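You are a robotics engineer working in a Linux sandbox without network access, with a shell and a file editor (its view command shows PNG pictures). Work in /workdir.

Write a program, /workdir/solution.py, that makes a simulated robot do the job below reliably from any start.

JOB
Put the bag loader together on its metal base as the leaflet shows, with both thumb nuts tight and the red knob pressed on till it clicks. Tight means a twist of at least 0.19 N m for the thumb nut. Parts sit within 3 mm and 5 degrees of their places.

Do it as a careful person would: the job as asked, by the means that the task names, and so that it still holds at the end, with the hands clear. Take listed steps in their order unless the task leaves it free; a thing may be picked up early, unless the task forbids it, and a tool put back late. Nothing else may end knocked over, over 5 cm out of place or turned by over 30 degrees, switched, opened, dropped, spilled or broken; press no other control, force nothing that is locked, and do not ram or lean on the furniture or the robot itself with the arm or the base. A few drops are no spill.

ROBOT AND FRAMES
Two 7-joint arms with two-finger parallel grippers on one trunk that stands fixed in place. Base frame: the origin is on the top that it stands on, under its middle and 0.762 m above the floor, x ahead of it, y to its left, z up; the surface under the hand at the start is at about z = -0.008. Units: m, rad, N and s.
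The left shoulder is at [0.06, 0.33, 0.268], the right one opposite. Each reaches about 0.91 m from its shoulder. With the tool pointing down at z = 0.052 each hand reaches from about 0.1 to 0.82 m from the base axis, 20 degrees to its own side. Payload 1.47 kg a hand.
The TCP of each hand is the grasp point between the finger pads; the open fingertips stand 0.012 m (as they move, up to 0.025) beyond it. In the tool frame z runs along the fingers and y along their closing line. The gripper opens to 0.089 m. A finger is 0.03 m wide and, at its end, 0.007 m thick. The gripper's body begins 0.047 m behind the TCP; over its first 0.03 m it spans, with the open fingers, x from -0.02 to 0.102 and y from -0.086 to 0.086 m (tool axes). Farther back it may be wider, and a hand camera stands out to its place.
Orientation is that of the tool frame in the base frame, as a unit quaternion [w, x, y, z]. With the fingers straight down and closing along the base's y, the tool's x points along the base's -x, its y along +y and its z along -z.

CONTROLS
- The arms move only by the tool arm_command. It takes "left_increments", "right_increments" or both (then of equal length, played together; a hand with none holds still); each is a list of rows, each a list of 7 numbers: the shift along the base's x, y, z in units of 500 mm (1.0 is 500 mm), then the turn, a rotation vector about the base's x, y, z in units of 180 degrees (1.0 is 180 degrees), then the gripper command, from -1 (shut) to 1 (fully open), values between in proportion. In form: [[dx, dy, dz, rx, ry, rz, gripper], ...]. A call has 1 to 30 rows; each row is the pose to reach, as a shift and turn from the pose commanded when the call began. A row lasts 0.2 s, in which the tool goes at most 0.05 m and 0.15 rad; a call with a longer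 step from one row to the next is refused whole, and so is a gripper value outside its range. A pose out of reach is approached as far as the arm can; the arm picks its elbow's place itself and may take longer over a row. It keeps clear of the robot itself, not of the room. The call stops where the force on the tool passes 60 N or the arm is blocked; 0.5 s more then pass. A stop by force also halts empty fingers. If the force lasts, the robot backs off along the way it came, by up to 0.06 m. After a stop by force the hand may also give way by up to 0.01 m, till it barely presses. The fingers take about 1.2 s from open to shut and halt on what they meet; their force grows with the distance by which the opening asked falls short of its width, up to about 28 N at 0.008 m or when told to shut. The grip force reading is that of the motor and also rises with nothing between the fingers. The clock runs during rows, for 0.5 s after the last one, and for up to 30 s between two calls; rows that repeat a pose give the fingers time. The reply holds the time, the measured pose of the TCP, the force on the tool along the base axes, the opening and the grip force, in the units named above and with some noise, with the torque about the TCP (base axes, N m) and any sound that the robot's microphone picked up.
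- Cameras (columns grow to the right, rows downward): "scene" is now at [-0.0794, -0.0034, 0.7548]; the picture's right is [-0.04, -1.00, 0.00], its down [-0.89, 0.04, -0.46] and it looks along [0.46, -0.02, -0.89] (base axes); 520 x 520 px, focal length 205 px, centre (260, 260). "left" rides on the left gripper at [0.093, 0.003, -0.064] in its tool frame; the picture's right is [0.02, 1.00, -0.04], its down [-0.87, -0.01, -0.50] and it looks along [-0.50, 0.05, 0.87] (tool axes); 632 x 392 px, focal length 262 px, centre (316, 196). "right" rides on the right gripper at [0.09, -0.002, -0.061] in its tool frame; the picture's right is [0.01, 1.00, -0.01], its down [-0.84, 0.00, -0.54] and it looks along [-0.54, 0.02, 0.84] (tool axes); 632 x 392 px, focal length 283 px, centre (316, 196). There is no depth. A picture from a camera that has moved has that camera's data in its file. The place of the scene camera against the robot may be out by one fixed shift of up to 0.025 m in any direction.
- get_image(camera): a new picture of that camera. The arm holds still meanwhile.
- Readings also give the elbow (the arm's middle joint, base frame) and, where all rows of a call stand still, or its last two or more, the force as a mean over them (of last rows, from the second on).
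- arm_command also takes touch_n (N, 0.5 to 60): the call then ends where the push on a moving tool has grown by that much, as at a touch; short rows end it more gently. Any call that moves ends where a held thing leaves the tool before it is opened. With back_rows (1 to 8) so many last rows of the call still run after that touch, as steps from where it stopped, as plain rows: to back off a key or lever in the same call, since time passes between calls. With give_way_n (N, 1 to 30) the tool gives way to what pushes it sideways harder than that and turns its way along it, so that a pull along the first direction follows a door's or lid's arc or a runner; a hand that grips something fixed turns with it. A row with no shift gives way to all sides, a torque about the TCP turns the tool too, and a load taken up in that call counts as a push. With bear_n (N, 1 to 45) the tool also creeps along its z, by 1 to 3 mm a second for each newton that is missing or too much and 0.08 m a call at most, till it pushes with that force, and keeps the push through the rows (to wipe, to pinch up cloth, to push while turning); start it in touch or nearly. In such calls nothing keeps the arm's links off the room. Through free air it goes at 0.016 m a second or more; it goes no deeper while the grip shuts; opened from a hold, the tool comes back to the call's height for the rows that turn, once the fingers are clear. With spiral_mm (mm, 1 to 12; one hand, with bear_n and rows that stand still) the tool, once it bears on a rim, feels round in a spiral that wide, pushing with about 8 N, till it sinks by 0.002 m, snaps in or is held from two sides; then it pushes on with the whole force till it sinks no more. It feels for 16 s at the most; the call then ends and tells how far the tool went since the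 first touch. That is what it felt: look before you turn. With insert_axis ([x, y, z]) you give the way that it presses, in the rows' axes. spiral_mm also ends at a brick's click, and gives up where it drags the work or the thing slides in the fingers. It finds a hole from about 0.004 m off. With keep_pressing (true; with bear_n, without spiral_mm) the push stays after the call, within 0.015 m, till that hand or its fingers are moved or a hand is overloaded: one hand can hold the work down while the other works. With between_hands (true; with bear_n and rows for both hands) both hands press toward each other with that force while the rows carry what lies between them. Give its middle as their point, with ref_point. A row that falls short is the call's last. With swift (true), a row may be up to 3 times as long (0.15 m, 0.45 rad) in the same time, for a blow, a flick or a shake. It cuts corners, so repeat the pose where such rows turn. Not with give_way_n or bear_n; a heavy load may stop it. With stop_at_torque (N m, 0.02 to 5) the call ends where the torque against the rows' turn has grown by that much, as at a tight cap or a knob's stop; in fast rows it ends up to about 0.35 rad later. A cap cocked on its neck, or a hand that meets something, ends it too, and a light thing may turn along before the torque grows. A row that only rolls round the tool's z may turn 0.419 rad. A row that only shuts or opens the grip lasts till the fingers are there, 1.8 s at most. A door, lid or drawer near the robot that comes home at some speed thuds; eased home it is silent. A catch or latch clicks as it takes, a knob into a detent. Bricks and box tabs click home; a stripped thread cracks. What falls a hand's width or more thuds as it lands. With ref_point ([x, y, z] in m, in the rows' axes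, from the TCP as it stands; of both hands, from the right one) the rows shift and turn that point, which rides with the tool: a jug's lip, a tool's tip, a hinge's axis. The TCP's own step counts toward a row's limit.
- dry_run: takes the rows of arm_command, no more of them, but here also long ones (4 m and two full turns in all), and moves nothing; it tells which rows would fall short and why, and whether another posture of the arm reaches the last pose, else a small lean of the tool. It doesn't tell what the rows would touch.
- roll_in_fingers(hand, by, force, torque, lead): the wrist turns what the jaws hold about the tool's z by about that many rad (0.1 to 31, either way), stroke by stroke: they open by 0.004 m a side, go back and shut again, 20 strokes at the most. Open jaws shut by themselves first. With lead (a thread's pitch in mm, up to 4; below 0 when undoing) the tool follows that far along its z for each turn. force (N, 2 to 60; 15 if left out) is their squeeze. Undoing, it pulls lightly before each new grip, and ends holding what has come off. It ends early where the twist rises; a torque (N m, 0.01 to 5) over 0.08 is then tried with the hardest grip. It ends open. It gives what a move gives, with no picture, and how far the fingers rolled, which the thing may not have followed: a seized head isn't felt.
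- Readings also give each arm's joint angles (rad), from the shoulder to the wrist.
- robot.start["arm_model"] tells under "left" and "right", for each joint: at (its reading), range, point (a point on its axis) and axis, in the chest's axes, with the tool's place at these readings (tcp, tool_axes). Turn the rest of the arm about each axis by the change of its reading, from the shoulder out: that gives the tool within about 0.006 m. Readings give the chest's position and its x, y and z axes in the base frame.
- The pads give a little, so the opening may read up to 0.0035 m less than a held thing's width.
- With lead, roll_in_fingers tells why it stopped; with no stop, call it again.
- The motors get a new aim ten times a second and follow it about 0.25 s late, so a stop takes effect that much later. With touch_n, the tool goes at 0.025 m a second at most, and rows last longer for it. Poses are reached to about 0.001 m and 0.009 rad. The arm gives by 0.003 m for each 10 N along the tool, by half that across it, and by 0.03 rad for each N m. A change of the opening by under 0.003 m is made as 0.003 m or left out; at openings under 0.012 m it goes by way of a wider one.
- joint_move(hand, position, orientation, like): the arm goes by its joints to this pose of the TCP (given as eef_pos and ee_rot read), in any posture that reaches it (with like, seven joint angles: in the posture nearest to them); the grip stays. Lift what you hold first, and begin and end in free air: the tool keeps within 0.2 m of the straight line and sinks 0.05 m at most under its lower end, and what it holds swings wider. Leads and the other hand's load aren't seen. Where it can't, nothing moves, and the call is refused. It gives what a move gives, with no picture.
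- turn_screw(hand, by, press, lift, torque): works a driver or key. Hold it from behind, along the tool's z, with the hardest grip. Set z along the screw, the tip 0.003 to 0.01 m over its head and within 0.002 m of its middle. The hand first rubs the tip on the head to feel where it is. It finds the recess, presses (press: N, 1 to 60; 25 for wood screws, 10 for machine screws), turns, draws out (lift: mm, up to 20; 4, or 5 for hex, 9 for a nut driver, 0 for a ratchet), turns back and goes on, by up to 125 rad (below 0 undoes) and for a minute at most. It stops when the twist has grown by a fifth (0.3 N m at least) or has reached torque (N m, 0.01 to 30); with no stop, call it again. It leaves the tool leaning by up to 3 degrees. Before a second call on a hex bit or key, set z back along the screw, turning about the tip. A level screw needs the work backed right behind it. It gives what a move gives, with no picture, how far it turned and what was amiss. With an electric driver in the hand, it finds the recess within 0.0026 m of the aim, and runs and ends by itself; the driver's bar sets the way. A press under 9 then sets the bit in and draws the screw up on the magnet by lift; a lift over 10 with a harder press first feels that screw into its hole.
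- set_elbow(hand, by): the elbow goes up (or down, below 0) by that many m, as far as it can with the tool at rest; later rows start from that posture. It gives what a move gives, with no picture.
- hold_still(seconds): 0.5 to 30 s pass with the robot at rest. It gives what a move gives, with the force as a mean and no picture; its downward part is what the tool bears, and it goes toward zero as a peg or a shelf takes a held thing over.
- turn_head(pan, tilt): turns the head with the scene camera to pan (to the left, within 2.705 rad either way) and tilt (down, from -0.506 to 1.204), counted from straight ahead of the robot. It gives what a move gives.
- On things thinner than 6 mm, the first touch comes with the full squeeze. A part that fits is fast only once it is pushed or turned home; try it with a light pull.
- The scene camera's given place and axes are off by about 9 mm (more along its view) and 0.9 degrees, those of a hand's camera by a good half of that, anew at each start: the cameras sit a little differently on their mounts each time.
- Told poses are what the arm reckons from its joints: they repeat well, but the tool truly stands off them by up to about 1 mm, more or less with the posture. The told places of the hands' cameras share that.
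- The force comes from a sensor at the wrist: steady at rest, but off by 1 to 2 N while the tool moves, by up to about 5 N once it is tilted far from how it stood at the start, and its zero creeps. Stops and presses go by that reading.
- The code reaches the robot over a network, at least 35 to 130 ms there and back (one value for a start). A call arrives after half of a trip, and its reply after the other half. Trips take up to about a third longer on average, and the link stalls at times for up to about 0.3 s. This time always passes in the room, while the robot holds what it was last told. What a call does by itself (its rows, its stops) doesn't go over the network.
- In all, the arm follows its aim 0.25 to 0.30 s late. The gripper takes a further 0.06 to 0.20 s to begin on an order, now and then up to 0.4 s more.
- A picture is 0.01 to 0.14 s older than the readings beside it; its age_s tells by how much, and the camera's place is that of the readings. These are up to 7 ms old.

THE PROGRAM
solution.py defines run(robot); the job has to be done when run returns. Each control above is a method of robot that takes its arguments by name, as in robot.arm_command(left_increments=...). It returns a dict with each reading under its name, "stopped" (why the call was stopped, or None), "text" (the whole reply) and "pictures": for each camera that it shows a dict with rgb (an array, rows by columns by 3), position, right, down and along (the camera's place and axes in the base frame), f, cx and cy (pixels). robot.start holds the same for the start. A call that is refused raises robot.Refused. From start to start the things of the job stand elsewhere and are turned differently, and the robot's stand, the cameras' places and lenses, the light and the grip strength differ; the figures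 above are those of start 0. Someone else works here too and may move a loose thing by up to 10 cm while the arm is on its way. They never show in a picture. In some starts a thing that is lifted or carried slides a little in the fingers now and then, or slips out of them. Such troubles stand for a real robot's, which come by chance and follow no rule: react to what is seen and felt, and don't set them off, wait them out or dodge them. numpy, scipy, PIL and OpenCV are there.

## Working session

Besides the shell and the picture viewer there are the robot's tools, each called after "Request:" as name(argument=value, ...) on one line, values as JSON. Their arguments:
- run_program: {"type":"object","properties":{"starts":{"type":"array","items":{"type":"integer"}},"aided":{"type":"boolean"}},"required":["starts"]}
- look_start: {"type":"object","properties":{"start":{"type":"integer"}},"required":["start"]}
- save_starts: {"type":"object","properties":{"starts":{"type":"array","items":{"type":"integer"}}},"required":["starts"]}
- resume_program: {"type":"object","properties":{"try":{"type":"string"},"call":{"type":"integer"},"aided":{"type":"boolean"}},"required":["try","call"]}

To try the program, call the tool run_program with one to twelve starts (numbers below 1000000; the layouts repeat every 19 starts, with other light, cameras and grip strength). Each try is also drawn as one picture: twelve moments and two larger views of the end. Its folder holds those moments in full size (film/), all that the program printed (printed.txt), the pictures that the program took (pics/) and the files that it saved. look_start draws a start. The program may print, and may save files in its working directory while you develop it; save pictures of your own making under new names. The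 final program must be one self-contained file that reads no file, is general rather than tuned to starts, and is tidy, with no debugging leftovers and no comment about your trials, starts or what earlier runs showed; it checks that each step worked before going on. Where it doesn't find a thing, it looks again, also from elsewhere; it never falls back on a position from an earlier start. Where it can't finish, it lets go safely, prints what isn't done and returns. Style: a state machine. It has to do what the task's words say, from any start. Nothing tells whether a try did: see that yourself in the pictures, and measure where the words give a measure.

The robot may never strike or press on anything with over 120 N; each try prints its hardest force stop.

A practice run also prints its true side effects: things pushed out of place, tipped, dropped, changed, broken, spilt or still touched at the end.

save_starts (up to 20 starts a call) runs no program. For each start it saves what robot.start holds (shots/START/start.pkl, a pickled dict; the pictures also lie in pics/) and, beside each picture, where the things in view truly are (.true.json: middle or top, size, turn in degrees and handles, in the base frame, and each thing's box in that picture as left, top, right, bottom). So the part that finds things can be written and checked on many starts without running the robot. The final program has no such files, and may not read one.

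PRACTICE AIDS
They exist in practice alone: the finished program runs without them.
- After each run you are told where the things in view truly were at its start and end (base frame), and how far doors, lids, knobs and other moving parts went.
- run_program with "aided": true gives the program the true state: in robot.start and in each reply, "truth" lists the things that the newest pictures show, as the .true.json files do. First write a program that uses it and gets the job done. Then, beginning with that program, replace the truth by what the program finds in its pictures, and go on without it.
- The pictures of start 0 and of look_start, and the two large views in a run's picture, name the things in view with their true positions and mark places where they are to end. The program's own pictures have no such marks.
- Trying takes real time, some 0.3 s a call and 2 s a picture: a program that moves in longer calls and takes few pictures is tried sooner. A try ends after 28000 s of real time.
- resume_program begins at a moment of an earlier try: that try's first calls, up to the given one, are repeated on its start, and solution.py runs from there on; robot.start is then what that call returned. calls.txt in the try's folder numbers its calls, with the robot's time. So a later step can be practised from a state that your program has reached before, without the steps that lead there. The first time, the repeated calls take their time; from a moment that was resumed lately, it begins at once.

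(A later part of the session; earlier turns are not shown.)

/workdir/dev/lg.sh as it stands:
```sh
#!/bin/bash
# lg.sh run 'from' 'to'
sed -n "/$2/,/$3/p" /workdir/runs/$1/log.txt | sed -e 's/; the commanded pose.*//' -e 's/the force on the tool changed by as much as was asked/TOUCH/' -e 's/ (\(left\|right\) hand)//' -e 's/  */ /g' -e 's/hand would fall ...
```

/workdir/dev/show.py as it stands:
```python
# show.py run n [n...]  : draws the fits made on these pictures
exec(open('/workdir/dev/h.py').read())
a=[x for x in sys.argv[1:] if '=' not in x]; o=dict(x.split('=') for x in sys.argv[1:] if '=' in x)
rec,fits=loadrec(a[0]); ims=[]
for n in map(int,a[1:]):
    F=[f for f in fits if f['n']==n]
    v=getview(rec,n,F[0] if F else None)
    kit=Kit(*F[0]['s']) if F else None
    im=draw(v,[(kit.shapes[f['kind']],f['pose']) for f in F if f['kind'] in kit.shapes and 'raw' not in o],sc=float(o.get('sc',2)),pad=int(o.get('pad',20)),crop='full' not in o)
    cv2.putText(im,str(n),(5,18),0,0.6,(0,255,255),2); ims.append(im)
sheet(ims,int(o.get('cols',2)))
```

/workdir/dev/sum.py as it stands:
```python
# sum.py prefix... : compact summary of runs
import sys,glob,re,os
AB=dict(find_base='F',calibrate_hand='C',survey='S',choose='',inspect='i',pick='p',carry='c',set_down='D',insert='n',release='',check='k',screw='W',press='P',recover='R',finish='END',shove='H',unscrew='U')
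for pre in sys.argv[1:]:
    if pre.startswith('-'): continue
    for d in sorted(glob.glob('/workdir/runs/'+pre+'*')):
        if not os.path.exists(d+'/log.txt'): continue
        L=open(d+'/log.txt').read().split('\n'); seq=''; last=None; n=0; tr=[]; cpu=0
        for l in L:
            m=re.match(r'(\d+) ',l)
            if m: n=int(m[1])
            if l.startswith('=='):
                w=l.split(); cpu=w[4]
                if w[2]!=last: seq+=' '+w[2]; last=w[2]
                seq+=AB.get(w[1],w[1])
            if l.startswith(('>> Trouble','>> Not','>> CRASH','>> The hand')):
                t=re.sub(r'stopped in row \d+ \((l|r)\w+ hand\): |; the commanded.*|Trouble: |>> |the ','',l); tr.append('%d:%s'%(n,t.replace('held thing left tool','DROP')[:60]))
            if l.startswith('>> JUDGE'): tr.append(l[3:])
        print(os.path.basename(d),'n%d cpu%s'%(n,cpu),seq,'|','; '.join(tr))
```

View /workdir/runs/014_start3/film.png

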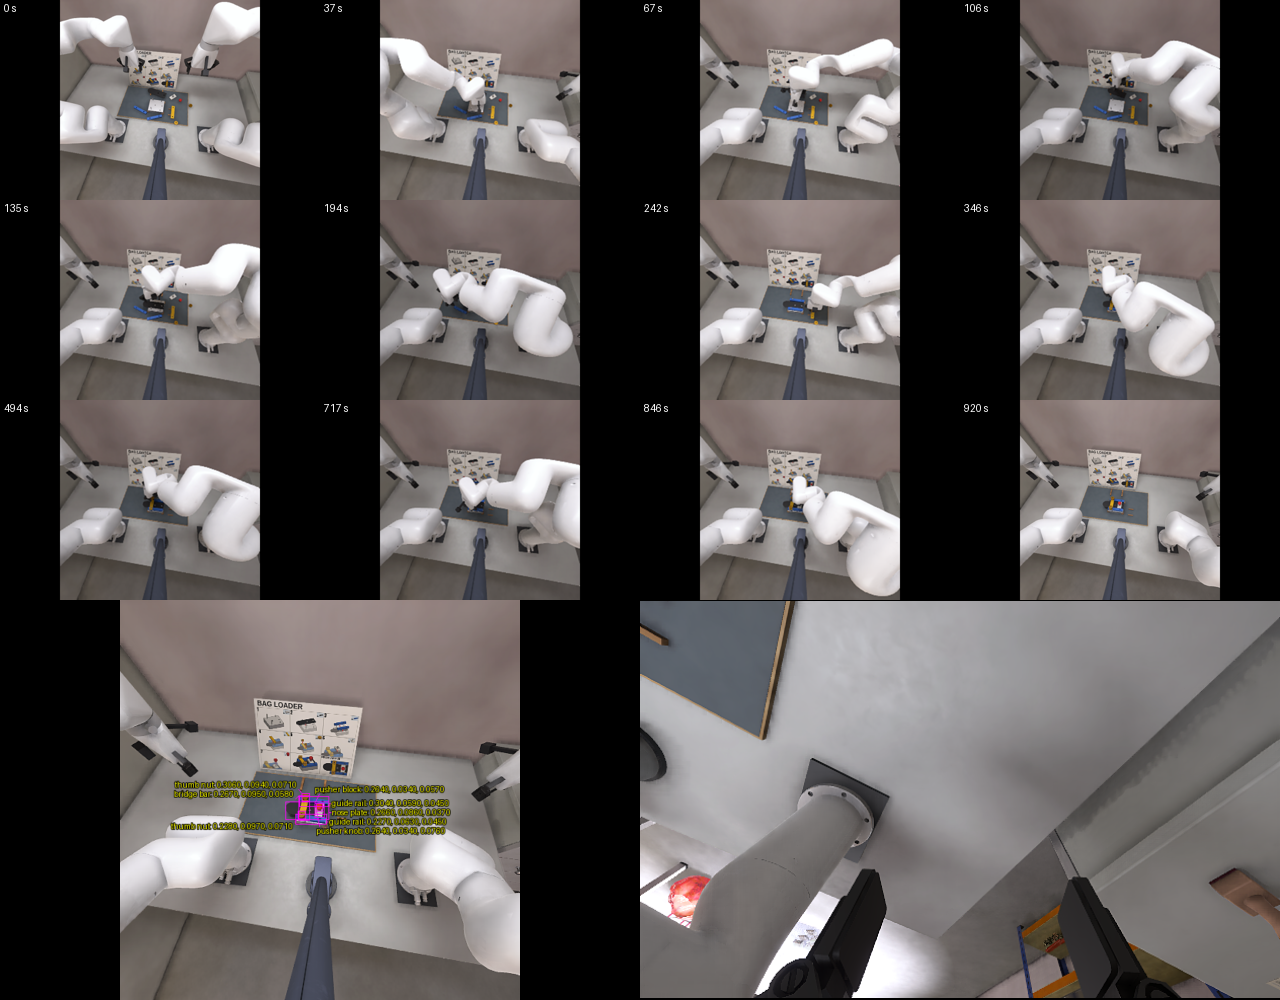

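Request:
run_program(starts=[0,1,2,4,5,6,7,8], aided=true)

```text
start 0: the program ran to its end; ended at 1059 s after 427 calls; force stops 0; side effects: none; picture: runs/015_start0/film.png
truly, at the start (base frame, m): nose plate middle [0.406, -0.047, 0.014], turned -111.0 degrees; guide rail middle [0.191, 0.118, 0.009], turned -85.0 degrees; guide rail middle [0.379, 0.197, 0.009], turned 1.0 degrees; bridge bar middle [0.26, -0.161, 0.012], turned 57.0 degrees; pusher block middle [0.365, -0.156, 0.016], turned 72.0 degrees; thumb nut middle [0.319, -0.31, 0.001], turned -113.0 degrees; thumb nut middle [0.407, -0.214, 0.008], turned -85.0 degrees; pusher knob middle [0.207, 0.03, 0.013], turned 85.0 degrees; bag loader leaflet middle [0.557, -0.071, 0.12], turned -89.0 degrees; loader base middle [0.278, -0.058, 0.033], turned -92.0 degrees; bag loader kitting board middle [0.306, -0.041, 0.002], turned -92.0 degrees
truly, at the end (base frame, m): nose plate middle [0.279, -0.036, 0.031], turned -93.0 degrees; guide rail middle [0.314, -0.061, 0.037], turned -92.0 degrees; guide rail middle [0.242, -0.058, 0.037], turned -93.0 degrees; bridge bar middle [0.279, -0.027, 0.05], turned 87.0 degrees; pusher block middle [0.277, -0.084, 0.048], turned 87.0 degrees; thumb nut middle [0.243, -0.025, 0.061], turned -80.0 degrees; thumb nut middle [0.315, -0.028, 0.061], turned -94.0 degrees; pusher knob middle [0.277, -0.084, 0.066], turned 51.0 degrees
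The bag loader is put together.

start 1: the program ran to its end; ended at 1371 s after 802 calls; force stops 0; side effects: none; picture: runs/015_start1/film.png
truly, at the start (base frame, m): nose plate middle [0.479, 0.019, 0.017], turned 108.0 degrees; guide rail middle [0.285, 0.173, 0.012], turned -107.0 degrees; guide rail middle [0.223, 0.074, 0.012], turned -73.0 degrees; bridge bar middle [0.349, -0.167, 0.015], turned 91.0 degrees; pusher block middle [0.366, 0.126, 0.019], turned -176.0 degrees; thumb nut middle [0.253, -0.304, 0.003], turned -121.0 degrees; thumb nut middle [0.228, -0.118, 0.004], turned 153.0 degrees; pusher knob middle [0.427, -0.224, 0.016], turned 173.0 degrees; loader base middle [0.346, -0.034, 0.036], turned -79.0 degrees; bag loader kitting board middle [0.372, -0.009, 0.005], turned -79.0 degrees; bag loader leaflet middle [0.641, 0.042, 0.118], turned -81.0 degrees
truly, at the end (base frame, m): nose plate middle [0.339, -0.009, 0.034], turned -79.0 degrees; guide rail middle [0.306, -0.043, 0.041], turned -79.0 degrees; guide rail middle [0.383, -0.027, 0.041], turned -79.0 degrees; bridge bar middle [0.338, 0.001, 0.053], turned 101.0 degrees; pusher block middle [0.351, -0.063, 0.052], turned 101.0 degrees; thumb nut middle [0.377, 0.008, 0.065], turned -161.0 degrees; thumb nut middle [0.299, -0.007, 0.065], turned 76.0 degrees; pusher knob middle [0.426, -0.224, 0.016], turned 173.0 degrees
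Not done: pusher block, red knob

start 2: the program ran to its end; ended at 986 s after 431 calls; force stops 0; side effects: none; picture: runs/015_start2/film.png
truly, at the start (base frame, m): nose plate middle [0.461, 0.078, 0.023], turned -116.0 degrees; guide rail middle [0.554, 0.29, 0.018], turned 156.0 degrees; guide rail middle [0.263, 0.224, 0.018], turned -136.0 degrees; bridge bar middle [0.234, 0.031, 0.021], turned -106.0 degrees; pusher block middle [0.366, -0.075, 0.026], turned -35.0 degrees; thumb nut middle [0.224, -0.053, 0.017], turned -133.0 degrees; pusher knob middle [0.281, -0.07, 0.022], turned 2.0 degrees; bag loader leaflet middle [0.597, -0.033, 0.141], turned -122.0 degrees; loader base middle [0.334, 0.129, 0.044], turned -123.0 degrees; bag loader kitting board middle [0.371, 0.129, 0.01], turned -123.0 degrees
truly, at the end (base frame, m): nose plate middle [0.347, 0.151, 0.042], turned -123.0 degrees; guide rail middle [0.367, 0.108, 0.05], turned 57.0 degrees; guide rail middle [0.3, 0.151, 0.05], turned 57.0 degrees; bridge bar middle [0.353, 0.159, 0.064], turned -123.0 degrees; pusher block middle [0.317, 0.106, 0.062], turned 57.0 degrees; thumb nut middle [0.319, 0.181, 0.076], turned -43.0 degrees; thumb nut middle [0.387, 0.138, 0.076], turned 17.0 degrees; pusher knob middle [0.317, 0.106, 0.082], turned 0.0 degrees; loader base middle [0.333, 0.129, 0.044], turned -123.0 degrees; bag loader kitting board middle [0.371, 0.129, 0.01], turned -123.0 degrees
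The bag loader is put together.

start 4: the program ran to its end; ended at 3577 s after 1936 calls; force stops 0; side effects: none; picture: runs/015_start4/film.png
truly, at the start (base frame, m): nose plate middle [0.464, -0.097, 0.016], turned -63.0 degrees; guide rail middle [0.265, 0.086, 0.011], turned -73.0 degrees; guide rail middle [0.366, 0.08, 0.011], turned -123.0 degrees; bridge bar middle [0.298, -0.218, 0.014], turned -107.0 degrees; pusher block middle [0.383, -0.252, 0.018], turned 172.0 degrees; thumb nut middle [0.473, -0.296, 0.01], turned -20.0 degrees; thumb nut middle [0.366, -0.004, 0.01], turned -171.0 degrees; pusher knob middle [0.217, -0.343, 0.015], turned -8.0 degrees; bag loader leaflet middle [0.639, -0.146, 0.124], turned -98.0 degrees; bag loader kitting board middle [0.363, -0.087, 0.004], turned -96.0 degrees; loader base middle [0.331, -0.104, 0.035], turned -96.0 degrees
truly, at the end (base frame, m): nose plate middle [0.335, -0.06, 0.034], turned -96.0 degrees; guide rail middle [0.37, -0.108, 0.04], turned -96.0 degrees; guide rail middle [0.292, -0.099, 0.04], turned -96.0 degrees; bridge bar middle [0.305, -0.103, 0.052], turned -167.0 degrees; pusher block middle [0.402, -0.303, 0.018], turned 114.0 degrees; thumb nut middle [0.296, -0.065, 0.063], turned -131.0 degrees; thumb nut middle [0.374, -0.073, 0.063], turned 109.0 degrees; pusher knob middle [0.217, -0.343, 0.015], turned -8.0 degrees; loader base middle [0.331, -0.104, 0.035], turned -96.0 degrees
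Not done: pusher block, red knob

start 5: the program ran to its end; ended at 1324 s after 711 calls; force stops 0; side effects: none; picture: runs/015_start5/film.png
truly, at the start (base frame, m): nose plate middle [0.378, -0.074, 0.012], turned 85.0 degrees; guide rail middle [0.251, 0.138, 0.008], turned -178.0 degrees; guide rail middle [0.306, 0.064, 0.008], turned -21.0 degrees; bridge bar middle [0.224, -0.201, 0.01], turned 106.0 degrees; pusher block middle [0.379, -0.202, 0.014], turned 35.0 degrees; thumb nut middle [0.313, -0.251, 0.007], turned 124.0 degrees; thumb nut middle [0.213, -0.336, 0.0], turned 133.0 degrees; pusher knob middle [0.345, -0.319, 0.011], turned 1.0 degrees; bag loader leaflet middle [0.532, -0.089, 0.102], turned -94.0 degrees; loader base middle [0.257, -0.088, 0.029], turned -94.0 degrees; bag loader kitting board middle [0.286, -0.072, 0.001], turned -94.0 degrees
truly, at the end (base frame, m): nose plate middle [0.259, -0.064, 0.028], turned -95.0 degrees; guide rail middle [0.221, -0.084, 0.034], turned -94.0 degrees; guide rail middle [0.293, -0.09, 0.034], turned 86.0 degrees; bridge bar middle [0.259, -0.055, 0.045], turned 86.0 degrees; pusher block middle [0.255, -0.112, 0.044], turned 86.0 degrees; thumb nut middle [0.295, -0.058, 0.055], turned 101.0 degrees; thumb nut middle [0.223, -0.053, 0.055], turned 178.0 degrees; pusher knob middle [0.255, -0.112, 0.06], turned 56.0 degrees
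Not done: red knob

start 6: the program ran to its end; ended at 904 s after 349 calls; force stops 0; side effects: none; picture: runs/015_start6/film.png
truly, at the start (base frame, m): nose plate middle [0.305, -0.008, 0.018], turned -110.0 degrees; guide rail middle [0.108, 0.087, 0.013], turned 93.0 degrees; guide rail middle [0.228, 0.172, 0.013], turned 154.0 degrees; bridge bar middle [0.138, -0.093, 0.016], turned -97.0 degrees; pusher block middle [0.288, -0.155, 0.02], turned -170.0 degrees; thumb nut middle [0.246, 0.115, 0.012], turned 49.0 degrees; thumb nut middle [0.213, -0.188, 0.012], turned 136.0 degrees; pusher knob middle [0.18, -0.22, 0.017], turned 165.0 degrees; bag loader leaflet middle [0.455, -0.033, 0.112], turned -103.0 degrees; bag loader kitting board middle [0.217, 0.014, 0.007], turned -103.0 degrees; loader base middle [0.187, 0.003, 0.035], turned -103.0 degrees
truly, at the end (base frame, m): nose plate middle [0.191, 0.025, 0.033], turned -103.0 degrees; guide rail middle [0.153, 0.011, 0.039], turned 77.0 degrees; guide rail middle [0.22, -0.004, 0.039], turned 77.0 degrees; bridge bar middle [0.193, 0.034, 0.05], turned -103.0 degrees; pusher block middle [0.181, -0.022, 0.049], turned -104.0 degrees; thumb nut middle [0.228, 0.026, 0.061], turned -155.0 degrees; thumb nut middle [0.16, 0.042, 0.061], turned -36.0 degrees; pusher knob middle [0.181, -0.022, 0.065], turned -178.0 degrees
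The bag loader is put together.

start 7: the program ran to its end; ended at 252 s after 269 calls; force stops 0; side effects: none; picture: runs/015_start7/film.png
truly, at the start (base frame, m): nose plate middle [0.368, 0.012, 0.021], turned 72.0 degrees; guide rail middle [0.128, -0.058, 0.015], turned -170.0 degrees; guide rail middle [0.181, 0.159, 0.016], turned 148.0 degrees; bridge bar middle [0.219, -0.119, 0.019], turned -63.0 degrees; pusher block middle [0.342, -0.175, 0.023], turned -152.0 degrees; thumb nut middle [0.402, -0.17, 0.015], turned -123.0 degrees; thumb nut middle [0.204, -0.264, 0.008], turned 16.0 degrees; pusher knob middle [0.277, -0.167, 0.02], turned -62.0 degrees; bag loader leaflet middle [0.526, -0.02, 0.124], turned -87.0 degrees; loader base middle [0.245, -0.014, 0.039], turned -87.0 degrees; bag loader kitting board middle [0.271, 0.006, 0.009], turned -87.0 degrees
truly, at the end (base frame, m): nose plate middle [0.239, 0.008, 0.04], turned -88.0 degrees; guide rail middle [0.127, -0.058, 0.015], turned -170.0 degrees; guide rail middle [0.181, 0.159, 0.016], turned 148.0 degrees; bridge bar middle [0.219, -0.119, 0.019], turned -63.0 degrees; pusher block middle [0.342, -0.175, 0.023], turned -152.0 degrees; thumb nut middle [0.402, -0.17, 0.015], turned -123.0 degrees; thumb nut middle [0.204, -0.264, 0.008], turned 16.0 degrees; pusher knob middle [0.277, -0.167, 0.02], turned -62.0 degrees
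Not done: nose plate, guide rail, guide rail, bridge bar, thumb nut, thumb nut, pusher block, red knob

start 8: the program ran to its end; ended at 951 s after 394 calls; force stops 0; side effects: none; picture: runs/015_start8/film.png
truly, at the start (base frame, m): nose plate middle [0.346, 0.023, 0.022], turned -89.0 degrees; guide rail middle [0.156, 0.242, 0.017], turned -112.0 degrees; guide rail middle [0.106, -0.065, 0.017], turned -93.0 degrees; bridge bar middle [0.196, -0.11, 0.02], turned -56.0 degrees; pusher block middle [0.357, -0.166, 0.024], turned -1.0 degrees; thumb nut middle [0.117, 0.094, 0.016], turned 123.0 degrees; thumb nut middle [0.26, -0.175, 0.016], turned -163.0 degrees; pusher knob middle [0.303, -0.082, 0.021], turned 124.0 degrees; bag loader leaflet middle [0.506, 0.049, 0.127], turned -93.0 degrees
truly, at the end (base frame, m): nose plate middle [0.219, 0.032, 0.04], turned -92.0 degrees; guide rail middle [0.182, 0.009, 0.047], turned -92.0 degrees; guide rail middle [0.256, 0.007, 0.047], turned -92.0 degrees; bridge bar middle [0.219, 0.042, 0.06], turned -92.0 degrees; pusher block middle [0.217, -0.018, 0.058], turned -92.0 degrees; thumb nut middle [0.257, 0.04, 0.071], turned 111.0 degrees; thumb nut middle [0.183, 0.042, 0.071], turned -121.0 degrees; pusher knob middle [0.217, -0.018, 0.077], turned 124.0 degrees
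The bag loader is put together.
```

```bash
cd /workdir; python3 dev/sum.py 015 | cut -c1-700; dev/lg.sh 014_start3 '== insert 6' '== choose' 170
```

```text
015_start0 n426 cpu76  0FCSCSipcnk 1ipcnk 2ipcnk 3ipcnk 4ipcnkWk 5iSipRipRipRiRpcRSipcnkWk 6ipcRSipcnk 7ipcnkPk 8END | 237:thumb nut has moved; 249:thumb nut has moved; 261:thumb nut has moved; 268:thumb nut is hard to make out; 279:DROP; 350:DROP; JUDGE 1 1 0 1 1 1 1 1
015_start1 n801 cpu255  0FCSCSipcnk 1ipcnk 2ipcnk 3ipcnk 4ipRipcnkWk 5iSiSiSSiSSSSiRSipcnkWk 6ipcnkRiSSSRRiSSiSiRiSSSRSSRSSSRRSiiiSiRSiSSEND | 184:fingers met something on way to thumb nut; 290:thumb nut is hard to make out; 372:pusher block does not sit in its place; 430:no hand can get at pusher block; 472:no hand can get at pusher block; 507:pusher block is hard to make out; 566:no hand can get at pusher block; 614:no hand can get at pusher block; 667:no hand can get at pusher block; 709:no hand can get at pusher block; 743:pusher block is hard to make out; 801:no hand can get at pusher block; 801:Not done: pusher block, red knob; JUDGE 2 1 1 1 0 0 1 186![172.  43. -54.]
015_start2 n430 cpu58  0FCSCSRipcnk 1ipcnk 2ipcnk 3ipcnk 4ipcnDipcnkWk 5ipcnnnDipcnkWk 6Sipcnk 7ipcnkPk 8END | 67:no hand can get at nose plate; JUDGE 1 1 1 1 1 1 1 1
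015_start4 n1935 cpu349  0FCSCSipcnk 1ipcnk 2ipcnk 3ipcnk 4ipcDipcnkWk 5ipcnkWk 6ipcnnnDipcnnnDipcnnnDipcnnnDiRpcnnnDipcnnnDipcnnnDipcnnnDipcnnnDiRpcnnnDipcnnnDipcnnnDipcnnnDipcnnnDiRpcnnnDipcnnnDipcnnnDipcnnnDipcnnnDiRpcnnnDipcnnnDipcnnnDipcnnnDipcnnnDiRpcnnnDipcnnnDipcnnnDipcnnnDipcnnnDiRpcnnnDipcnnnDipcnnnDipcnnnDipcnnnDiRpcnnnDipcnnnDipcnnnDipcnnnDipcnnnDiRpcnnnDipcnnnDipcnnnDipcnnnDipcnnnDiRpcnnnDipcnnnDipcnnnDipcnnnDipcnnnDiEND | 423:pusher block is hard to make out; 591:pusher block is hard to make out; 759:pusher block is hard to make out; 927:pusher block is hard to make out; 1095:pusher block is hard to make out; 1263:pusher block is hard to make out; 1431:pusher block is hard to m
015_start5 n710 cpu143  0FCSCSipcnk 1ipcnk 2ipcnk 3ipcnk 4ipcnnkWk 5iipcDipcDiRipcDiRiRpcDiRipcnkWk 6ipcnk 7ipcnkPRSSiiSSSSSSSSSiSSSSSSSiRSSSEND | 373:arm was blocked (arm near other arm); 427:arm was blocked (arm near other arm); 437:thumb nut is hard to make out; 484:left hand did not get through; 617:knob does not click; 701:red knob is hard to make out; 710:Not done: red knob; JUDGE 0 1 1 0 1 1 1 1
015_start6 n348 cpu41  0FCSCSipcnk 1ipcnk 2ipcnk 3ipcnk 4ipcnkWk 5ipcnnkWk 6ipcnk 7ipcnkPk 8END | JUDGE 1 1 0 1 1 1 1 1
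015_start7 n268 cpu58  0FCSCSipcnRRSRRRSSSRSRRRSEND | 71:DROP; 72:nose plate has left fingers; 97:no hand can get at nose plate; 119:no hand can get at nose plate; 141:no hand can get at nose plate; 173:no hand can get at nose plate; 198:no hand can get at nose plate; 220:no hand can get at nose plate; 242:no hand can get at nose plate; 268:no hand can get at nose plate; 268:Not done: nose plate, guide rail, guide rail, bridge bar, th; JUDGE 5![ 1. -5.  2.]!a5 163![  38. -156.  -30.]!a8 97![ 38. -84. -30.]!a8 144![136. -31. -38.]!a24 232![196. 113. -53.] 274![196. 184. -53.] 169![140.  88. -32.]!a25 141![129.  24. -53.]
015_start8 n393 cpu61  0FCSCSipcnk 1ipcnk 2ipcDRipRiipcnk 3ipcnk 4ipcnkWk 5ipcnkWk 6ipcnk 7ipcnkPk 8END | 148:right hand did not get through; 160:guide rail has moved; JUDGE 1 1 1 2 0 1 1 2
== insert 6 cpu 49
299 img right
 fit pusher q0.68 [263.4 32.1 98.7] yaw -2.6 tilt 0.2 d [-0.76 0.11 0.61 0.03 -0.04 0.11]
 fit pusher q0.63 [262.3 32.2 98.7] yaw -2.6 tilt 5.3 d [-1.11 0.05 -0. 0.22 5.15 -0.03]
300 t838 r n2 d[ 0.8 -0.1 0. ] p [264.1 32.2 118. ] F [0.1, -0.3, -1.1] w30.0 g28 q7 0.5 
301 t841 r n13 d[ 0. 0. -34.3] {touch_n: 6} p [264.4 32. 84.4] F [0.0, -0.3, -1.1] w30.0 g28 q7 0.4 
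302 img right
 fit pusher q0.68 [263.7 31.9 64.7] yaw -2.6 tilt 0.3 d [ 0.02 0.01 -0.12 -0.01 -0.3 -0.01]
 fit pusher q0.68 [263.8 31.9 64.8] yaw -2.6 tilt 0.4 d [ 0.06 -0. 0.03 -0.01 -0.19 -0.01]
 fit base q0.50 [264.4 60.1 35.1] yaw -92.8 tilt 0.0 d [-0.66 0.09 0.13 0. 0. -0.08]
303 t842 r n2 d[-0.6 0.1 0.2] {touch_n: 6} p [263.4 32.1 84.1] F [0.1, -0.2, -1.1] w30.0 g28 q7 0.4 
304 t845 r n13 d[ 0. 0. -23.] {touch_n: 5} p [264.1 32.2 66.3] F [-0.2, -0.1, -0.2] w30.0 g28 q7 0.4 stopped in row 11: TOUCH
>> left 0.8
== release 6 cpu 49
305 t846 r n2 d[0. 0. 0.] p [264.1 32.2 66.3] F [-0.2, -0.2, -0.7] w37.9 g0 q7 0.4 
306 t848 r n7 d[ 0.1 0. 71. ] p [264. 31.8 137.5] F [0.0, -0.3, -1.0] w37.9 g0 q7 0.5 
== check 6 cpu 49
307 dry r ok
308 t852 r n11 d[-0.3 0. 0. ] p [263.6 32.1 137.1] F [-0.1, -0.2, -0.7] w88.8 g0 q7 -0.4 
309 img right
310 t855 r n11 d[0. 0. 0.] p [264.1 31.8 137. ] F [-0.1, -0.2, -0.6] w88.8 g0 q7 0.5 
311 img right
 fit pusher q0.75 [263.9 32.6 47.1] yaw -2.7 tilt 0.4 d [ 0.14 0.78 1.49 -0.37 -0.06 -0.03]
 fit pusher q0.74 [263.9 32.7 47.3] yaw -2.7 tilt 0.7 d [ 0.07 0.01 0.15 -0.32 -0.09 0.03]
 fit base q0.66 [264.9 60.1 35. ] yaw -92.7 tilt 0.0 d [-0.11 0.16 0. 0. 0. -0.05]
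>> check [0.3 0.6 1.5] [-0.4 -0.1 0. ] 0.75
== choose 7 cpu 50
```

```bash
cd /workdir && dev/lg.sh 015_start4 '== insert 0' '== choose' 150 | grep -v 'dry\|img'; dev/lg.sh 015_start4 '== pick 3' '== choose' 150 | grep -v 'dry'
```

```text
== insert 0 cpu 20
 fit plate q0.77 [333.9 -79.9 85.4] yaw -96.2 tilt 0.4 d [-0.15 -0.72 0.56 0.51 0.06 -0.03]
 fit plate q0.77 [333.9 -79.9 85.5] yaw -96.2 tilt 0.5 d [-0. -0.01 0.02 0.02 0.06 -0.01]
68 t124 r n2 d[0.1 0.9 0. ] p [332. -95.4 105.2] F [0.1, 0.5, -0.4] w56.4 g27 q7 -0.8 
69 t128 r n17 d[ 0. 0. -46.4] {touch_n: 6} p [332.4 -95.1 58.6] F [0.0, 0.6, -0.6] w56.4 g28 q7 -0.7 
 fit plate q0.70 [334. -79. 39.6] yaw -96.2 tilt 0.2 d [ 0. -0.06 0.15 0.11 -0.04 0.02]
 fit plate q0.70 [334. -79. 39.6] yaw -96.2 tilt 0.1 d [-0. -0. 0. 0. -0.02 -0. ]
 fit base q0.63 [ 330.9 -104.7 31.5] yaw -96.0 tilt 0.0 d [ 0.16 -0.45 0.68 0.03 0.01 0.1 ]
71 t129 r n2 d[ 0.2 -0.4 0.6] {touch_n: 6} p [332.1 -96.3 59.8] F [-0.1, 0.6, -0.4] w56.4 g28 q7 -0.7 
72 t131 r n7 d[ 0. 0. -10.9] {touch_n: 5} p [332.5 -95.7 52.8] F [0.0, 0.5, 0.1] w56.4 g27 q7 -0.7 stopped in row 7: TOUCH
>> left 0.1
== release 0 cpu 20
73 t132 r n2 d[0. 0. 0.] p [332.5 -95.7 52.7] F [0.0, 0.6, -0.2] w64.8 g0 q7 -0.7 
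74 t134 r n7 d[-0. 0.2 72.8] p [332.9 -95.5 125.6] F [-0.1, 0.5, -0.3] w64.8 g0 q7 -0.8 
== check 0 cpu 20
76 t138 r n11 d[ 1.5 16.4 0. ] p [333.9 -79. 125.5] F [0.0, 0.5, -0.4] w88.8 g0 q7 0.3 
78 t141 r n11 d[0. 0. 0.] p [333.9 -78.8 125.5] F [0.0, 0.5, -0.5] w88.8 g0 q7 -0.8 
 fit plate q0.62 [334.4 -79.2 32.6] yaw -96.1 tilt 0.9 d [ 0.93 -0.16 -0.19 0.24 0.84 -0. ]
 fit plate q0.61 [334.4 -79.2 32.4] yaw -96.1 tilt 1.4 d [-0.02 -0.04 -0.17 0.07 0.54 -0.04]
 fit base q0.71 [ 330.7 -104.4 30.8] yaw -96.1 tilt 0.0 d [-0.11 -0.24 0.01 0. 0. -0.01]
>> check [-0.2 1. -0.2] [-0.9 0.1 0. ] 0.62
== choose 1 cpu 20
== pick 3 cpu 34
145 t245 r n2 d[0. 0. 0.] p [ 297.7 -217.7 125.3] F [-0.2, 0.4, -0.1] w36.0 g0 q7 0.4 
146 t247 r n4 d[ 0.7 0.2 -16.7] p [ 298. -217.7 108.7] F [-0.1, 0.4, -0.2] w36.0 g0 q7 0.4 
147 t250 r n16 d[ -0. -0. -45.] {touch_n: 8} p [ 298. -217.7 63.3] F [-0.3, 0.5, 0.2] w36.0 g0 q7 0.4 
148 img right
 fit bar q0.72 [ 297.3 -217.5 14.4] yaw 162.6 tilt 0.1 d [0.01 0.22 0.58 0. 0.01 0.1 ]
 fit bar q0.72 [ 297.4 -217.6 14.5] yaw 162.6 tilt 0.1 d [ 0.1 0.11 0.66 -0.01 0. 0.09]
149 t253 r n11 d[ 0.1 0.1 -29.3] {touch_n: 8} p [ 298.1 -217.7 34.1] F [-0.3, 0.6, -0.1] w36.0 g0 q7 0.4 
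150 t255 r n2 d[0. 0. 0.] p [ 298.4 -217.5 35.1] F [-0.7, 1.6, 2.7] w24.0 g28 q7 0.4 
151 t256 r n4 d[ 0. 0. 15.] p [ 298.8 -217.7 49.2] F [-0.3, 0.5, -0.2] w24.0 g28 q7 0.4 
== carry 3 cpu 34
153 t260 r n12 d[ 38.6 148.5 56.1] p [337.1 -69.1 106. ] F [-0.1, 0.5, -0.2] w24.0 g28 q7 0.7 
== insert 3 cpu 34
154 img right
 fit bar q0.76 [336.7 -69.3 86. ] yaw 173.7 tilt 0.6 d [ 0.45 -0.07 0.5 -0.07 -0.6 -0.06]
 fit bar q0.75 [336.9 -69.4 86.3] yaw 173.7 tilt 0.8 d [ 0.22 -0.03 0.31 -0.03 -0.21 0.01]
155 t261 r n2 d[-0.2 0. 0. ] p [336.3 -69.2 105. ] F [-0.3, 0.4, -0.4] w24.0 g28 q7 0.7 
156 t262 r n5 d[ 0. 0. -9.3] {touch_n: 6} p [336.7 -69.1 95.5] F [-0.4, 0.4, -0.2] w24.0 g29 q7 0.7 
157 img right
 fit bar q0.75 [336. -68.9 75.9] yaw 173.7 tilt 0.3 d [ 0.16 -0.04 0.28 -0.01 -0.15 0.02]
 fit bar q0.75 [336. -68.9 76. ] yaw 173.7 tilt 0.3 d [ 0.06 -0.02 0.09 -0.01 -0.06 0.02]
 fit base q0.54 [ 330.4 -104.7 30.9] yaw -96.1 tilt 0.0 d [-0.71 -0.46 0.03 0. 0. 0.08]
158 t264 r n2 d[-0.9 -0.4 -0.2] {touch_n: 6} p [335.7 -70. 95.6] F [-0.4, 0.3, -0.4] w24.0 g28 q7 0.7 
159 t267 r n15 d[ 0. 0. -27.6] {touch_n: 5} p [336.4 -69.5 74. ] F [-0.3, 0.6, 0.3] w24.0 g28 q7 0.8 stopped in row 14: TOUCH
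>> left 1.7
== release 3 cpu 35
160 t268 r n2 d[0. 0. 0.] p [335.4 -69.1 74.1] F [-0.3, 0.5, -0.1] w32.0 g0 q7 0.8 
161 t270 r n6 d[ 0.3 -0. 51.6] p [335.8 -69.3 125.7] F [-0.2, 0.6, -0.2] w32.0 g0 q7 0.7 
== check 3 cpu 35
163 t274 r n11 d[-0.1 0.5 11.8] p [336.1 -69.3 137.5] F [-0.3, 0.6, -0.1] w88.8 g0 q7 -0.3 
164 img right
165 t277 r n11 d[0. 0. 0.] p [335.3 -69.1 137.5] F [-0.3, 0.5, 0.0] w88.8 g0 q7 0.7 
166 img right
 fit bar q0.72 [334.4 -69. 52.9] yaw 173.6 tilt 0.7 d [-0.54 0.01 0.52 -0.65 -0.1 -0.23]
 fit bar q0.72 [334.4 -69. 53. ] yaw 173.6 tilt 1.8 d [ 0.02 -0.06 0.07 -1.15 0.08 0.03]
 fit base q0.64 [ 330.9 -104.1 30.8] yaw -96.2 tilt 0.0 d [-0.22 0.11 0. 0. 0. 0. ]
>> check [0.3 0.1 0.5] [ 0.6 0.2 -0.2] 0.72
== choose 4 cpu 35
```

```bash
cd /workdir && dev/lg.sh 015_start4 '== inspect 4' '== screw 4' 150 | grep -v ' see \(pusher\|knob\)' | head -90
```

```text
== inspect 4 cpu 41
169 dry l ok
170 t291 l n17 d[ 138.8 -440.6 -109.3] p [417.9 29.3 150.4] F [0.0, 0.3, -0.1] w88.4 g0 q7 0.5 
171 img left
172 t294 l n11 d[ 0. 0. -11.1] p [418.1 29.6 139.7] F [-0.2, 0.6, -0.1] w88.4 g0 q7 1.3 
173 img left
 see nut q0.58 [366.1 -3.8 9.4] yaw -3.2 tilt 0.0
== choose 4 cpu 43
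174 dry l ok
== pick 4 cpu 53
175 t308 l n2 d[0. 0. 0.] p [417.9 29.8 139.6] F [0.2, 0.3, -0.2] w40.0 g0 q7 1.3 
176 t310 l n7 d[-19.8 -16.5 -38.2] p [398.5 12.7 101.4] F [-0.1, 0.4, -0.1] w40.0 g0 q7 1.4 
177 t314 l n16 d[-12.4 -6.3 -42.8] {touch_n: 8} p [386.2 6.4 58.4] F [0.1, 0.3, -0.2] w40.0 g0 q7 1.4 
178 img left
 fit nut q0.54 [365.7 -4.1 9.6] yaw -3.2 tilt 0.0 d [-0.41 -0.34 0.23 -0. 0. -0.01]
 fit nut q0.58 [366.2 -3.8 9.8] yaw -3.2 tilt 0.0 d [ 0.13 -0.04 0.39 -0. 0. -0.01]
179 t317 l n11 d[ -8.1 -4.2 -28.1] {touch_n: 8} p [378.2 2.3 30.1] F [-0.2, 0.6, 0.0] w40.0 g0 q7 1.5 
180 t318 l n2 d[0. 0. 0.] p [378.4 2.5 30.5] F [0.2, 1.6, 1.1] w27.6 g28 q7 1.5 
181 t320 l n4 d[ 0. 0. 15.] p [377.5 2.4 45. ] F [0.3, 0.6, -1.0] w27.6 g28 q7 1.5 
== carry 4 cpu 54
== set_down 4 cpu 54
182 dry l ok
183 t323 l n11 d[16.5 51.1 14.7] p [394. 53.7 59.8] F [0.2, 0.3, -0.6] w27.6 g28 q7 1.7 
184 t326 l n13 d[ 0. 0. -34.] {touch_n: 4} p [394. 53.4 30.4] F [-0.2, 0.4, 0.6] w27.6 g28 q7 1.7 stopped in row 13: TOUCH
185 t327 l n2 d[0. 0. 0.] p [394. 53.4 30.4] F [0.1, 0.4, -0.1] w35.6 g0 q7 1.7 
186 t330 l n9 d[ 3.6 5. 98.7] p [398.1 58.7 129.4] F [-0.2, 0.4, -0.4] w35.6 g0 q7 1.6 
== choose 4 cpu 54
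187 dry l ok
== inspect 4 cpu 54
188 dry l ok
189 t336 l n23 d[-11.6 -16. 0. ] p [385.9 42.7 129.2] F [-0.1, 0.5, 0.1] w88.8 g0 q7 -0.2 
190 t337 l n2 d[0. 0. 0.] p [386. 42.8 129.2] F [0.0, 0.5, 0.1] w88.8 g0 q7 -0.2 
191 img left
192 t340 l n11 d[0. 0. 0.] p [386.4 42.8 129.4] F [0.1, 0.2, 0.2] w88.8 g0 q7 0.7 
193 img left
 see nut q0.56 [386. 42.7 9.4] yaw -8.5 tilt 0.0
== choose 4 cpu 55
194 dry l ok
== pick 4 cpu 56
195 t344 l n2 d[0. 0. 0.] p [386.4 42.7 129.4] F [0.1, 0.2, 0.1] w39.6 g0 q7 0.7 
196 t345 l n5 d[ -1. 0.3 -23. ] p [385.2 43.4 106.3] F [0.3, 0.2, 0.2] w39.6 g0 q7 0.6 
197 t349 l n17 d[ -0. 0. -45.] {touch_n: 8} p [385.4 42.8 61.1] F [0.1, 0.4, 0.0] w39.6 g0 q7 0.7 
198 img left
 fit nut q0.48 [385.9 42.9 9.6] yaw -8.5 tilt 0.0 d [-0.13 0.14 0.2 0. 0. -0. ]
 fit nut q0.56 [386. 42.7 9.7] yaw -8.5 tilt 0.0 d [ 0.01 -0.04 0.37 0. 0. -0.01]
199 t352 l n11 d[ 0. -0. -29.6] {touch_n: 8} p [384.8 43. 31.7] F [-0.3, 0.1, 0.3] w39.6 g0 q7 0.7 
200 t354 l n2 d[0. 0. 0.] p [385.7 43.2 32. ] F [0.2, 0.3, 0.3] w27.2 g28 q7 0.7 
201 t355 l n4 d[ 0. 0. 15.] p [384.8 43.3 46.5] F [0.0, 0.3, -0.6] w27.2 g28 q7 0.7 
== carry 4 cpu 56
202 dry l ok
203 t358 l n10 d[ -12.4 -115.4 63.7] p [372.4 -72.7 110.3] F [0.1, 0.5, -0.7] w27.2 g28 q7 0.3 
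== insert 4 cpu 56
204 img left
 fit nut q0.51 [372.6 -72.5 88.1] yaw -36.3 tilt 0.4 d [-0.13 0.31 0.04 -0.24 -0.13 -0. ]
 fit nut q0.49 [372.7 -72.8 88.3] yaw -36.3 tilt 0.6 d [ 0.11 -0.24 0.21 -0.21 -0.12 -0. ]
205 t359 l n2 d[ 0.2 -0.4 0. ] p [373.2 -72.6 110.1] F [0.0, 0.5, -0.4] w27.2 g28 q7 0.3 
206 t361 l n4 d[ 0. 0. -8.] {touch_n: 6} p [373.3 -73.1 102.2] F [0.1, 0.2, -0.5] w27.2 g28 q7 0.3 
207 img left
 fit nut q0.52 [373.3 -73.1 80.7] yaw -36.3 tilt 0.6 d [ 0.11 -0.23 0.54 0.52 0.22 -0.01]
 fit nut q0.52 [373.7 -74.1 81.6] yaw -36.3 tilt 0.2 d [ 0.43 -0.98 0.85 -0.39 -0.18 -0. ]
 fit base q0.56 [ 330. -103.9 30.7] yaw -96.2 tilt 0.0 d [-0.74 0.32 -0.06 -0. 0. -0.02]
208 t362 l n2 d[-0.9 0.7 -0.6] {touch_n: 6} p [372.4 -72.6 102.2] F [0.0, 0.2, -0.5] w27.2 g28 q7 0.3 
209 t364 l n11 d[ 0. 0. -19.8] {touch_n: 5} p [373. -72.1 90.5] F [1.3, 0.3, 0.9] w27.2 g28 q7 0.3 stopped in row 9: TOUCH
>> left 4.7
== release 4 cpu 56
210 t365 l n2 d[0. 0. 0.] p [371.9 -72.1 90.3] F [0.1, 0.4, -0.2] w35.6 g0 q7 0.4 
211 t367 l n4 d[-0. 0.1 35. ] p [371.5 -71.8 125.9] F [0.0, 0.2, -0.3] w35.6 g0 q7 0.3 
== check 4 cpu 56
212 dry l ok
213 t371 l n11 d[ 1. -0.9 29.6] p [373. -72.9 155.3] F [0.0, 0.6, -0.1] w88.8 g0 q7 1.2 
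214 img left
215 t374 l n11 d[0. 0. 0.] p [372.7 -73.2 155.2] F [0.2, 0.2, -0.1] w88.8 g0 q7 0.3 
216 img left
 fit nut q0.50 [373.3 -72.9 69.1] yaw -36.3 tilt 0.2 d [-0.58 0.32 -0.88 -0.09 0.17 -0.13]
 fit nut q0.50 [372.5 -72.5 68.4] yaw -37.7 tilt 3.6 d [-0.76 0.35 -0.71 2.09 2.86 -1.42]
 fit base q0.50 [ 329.9 -103.7 30.8] yaw -95.7 tilt 0.0 d [-0.91 0.52 0. 0. -0. 0.51]
>> check [ 0.8 -0.1 -0.9] [-0.2 0.1 -0.6] 0.5
== screw 4 cpu 56
```

```bash
cd /workdir && dev/lg.sh 015_start4 '== screw 4' '== set_down 6' 170 | grep -v ' see \(pusher\|knob\)\|dry' | grep -n 'roll\|==\|img\|check\|left \|heard' | cut -c1-190 | head -70
```

```text
1:== screw 4 cpu 56
5:220 t410 roll_in_fingers l {by: 8.0, lead: 1.0, torque: 0.28} p [373. -72.9 89.4] F [0.1, 0.3, -0.1] w41.6 g0 q7 -1.5 fingers rolled: 7.994 | strokes: 4
7:222 t444 roll_in_fingers l {by: 8.0, lead: 1.0, torque: 0.28} p [373.6 -72.9 87.4] F [0.0, 0.6, -0.3] w42.0 g0 q7 -1.6 fingers rolled: 7.994 | strokes: 4
9:224 t479 roll_in_fingers l {by: 8.0, lead: 1.0, torque: 0.28} p [373.6 -72.7 86.3] F [0.0, 0.2, -0.2] w42.0 g0 q7 -1.6 fingers rolled: 7.994 | strokes: 4
11:226 t512 roll_in_fingers l {by: 8.0, lead: 1.0, torque: 0.28} p [373.2 -72.9 86.9] F [-0.1, 0.3, -0.2] w41.6 g0 q7 -1.7 fingers rolled: 7.994 | strokes: 4
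13:228 t531 roll_in_fingers l {by: 8.0, lead: 1.0, torque: 0.28} p [373.3 -72.6 87.9] F [-0.2, 0.4, -0.2] w42.0 g0 q7 -0.0 fingers rolled: 0.698 | strokes: 2 | stopped: the 
15:== check 4 cpu 56
17:232 img left
19:234 img left
23:>> check [ 0.3 -0.2 -0.6] [-0.3 2.8 10.9] 0.64
24:== choose 5 cpu 56
26:== inspect 5 cpu 56
28:239 img right
30:241 img right
32:== choose 5 cpu 59
33:== pick 5 cpu 59
37:246 img right
43:== carry 5 cpu 59
45:== insert 5 cpu 59
46:252 img right
51:255 img right
57:>> left 10.8
59:>> left 4.8
60:== release 5 cpu 59
63:== check 5 cpu 59
65:263 img right
67:265 img right
71:>> check [ 0.7 -0. -1. ] [-0.1 0. -1. ] 0.49
72:== screw 5 cpu 59
76:269 t624 roll_in_fingers r {by: 8.0, lead: 1.0, torque: 0.28} p [295.3 -64.7 89.9] F [-0.2, 0.2, 0.3] w41.6 g0 q7 1.5 fingers rolled: 7.994 | strokes: 4
78:271 t659 roll_in_fingers r {by: 8.0, lead: 1.0, torque: 0.28} p [294.7 -64.7 87.2] F [-0.2, 0.4, 0.4] w42.0 g0 q7 1.5 fingers rolled: 7.994 | strokes: 4
80:273 t693 roll_in_fingers r {by: 8.0, lead: 1.0, torque: 0.28} p [295.5 -64.9 86.9] F [-0.3, 0.4, 0.0] w42.0 g0 q7 1.5 fingers rolled: 7.994 | strokes: 4
82:275 t727 roll_in_fingers r {by: 8.0, lead: 1.0, torque: 0.28} p [295.3 -64.8 86.3] F [-0.3, 0.3, -0.2] w41.6 g0 q7 1.5 fingers rolled: 7.994 | strokes: 4
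84:277 t757 roll_in_fingers r {by: 8.0, lead: 1.0, torque: 0.28} p [297. -64.3 87.1] F [-0.2, 0.3, -0.1] w41.6 g0 q7 0.2 fingers rolled: 3.526 | strokes: 4 | stopped: the tw
86:== check 5 cpu 60
88:281 img right
90:283 img right
94:>> check [ 0.8 -0.1 -0.5] [-0.1 0. 3.7] 0.54
95:== choose 6 cpu 60
96:== inspect 6 cpu 60
98:287 img right
100:289 img right
101:== choose 6 cpu 64
102:== pick 6 cpu 64
106:294 img right
112:== carry 6 cpu 64
114:== insert 6 cpu 64
115:300 img right
121:== insert 6 cpu 64
122:304 img right
128:== insert 6 cpu 64
129:308 img right
135:== set_down 6 cpu 64
```

```bash
cd /workdir && python3 dev/show.py 015_start4 166 171 173 191 204 216 234 283 sc=0.8 full=1 raw=1 cols=3; dev/lg.sh 015_start4 '== choose 4' '== inspect 4' 170 | head
```

```text
== choose 4 cpu 35
167 t287 r n14 d[ -54.9 -401. 122.6] p [ 280.4 -470.1 259.5] F [-0.2, 0.7, -0.2] w88.8 g0 q7 -0.9 
168 dry l ok
== inspect 4 cpu 41
== choose 4 cpu 43
174 dry l ok
== pick 4 cpu 53
175 t308 l n2 d[0. 0. 0.] p [417.9 29.8 139.6] F [0.2, 0.3, -0.2] w40.0 g0 q7 1.3 
176 t310 l n7 d[-19.8 -16.5 -38.2] p [398.5 12.7 101.4] F [-0.1, 0.4, -0.1] w40.0 g0 q7 1.4 
177 t314 l n16 d[-12.4 -6.3 -42.8] {touch_n: 8} p [386.2 6.4 58.4] F [0.1, 0.3, -0.2] w40.0 g0 q7 1.4 
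```

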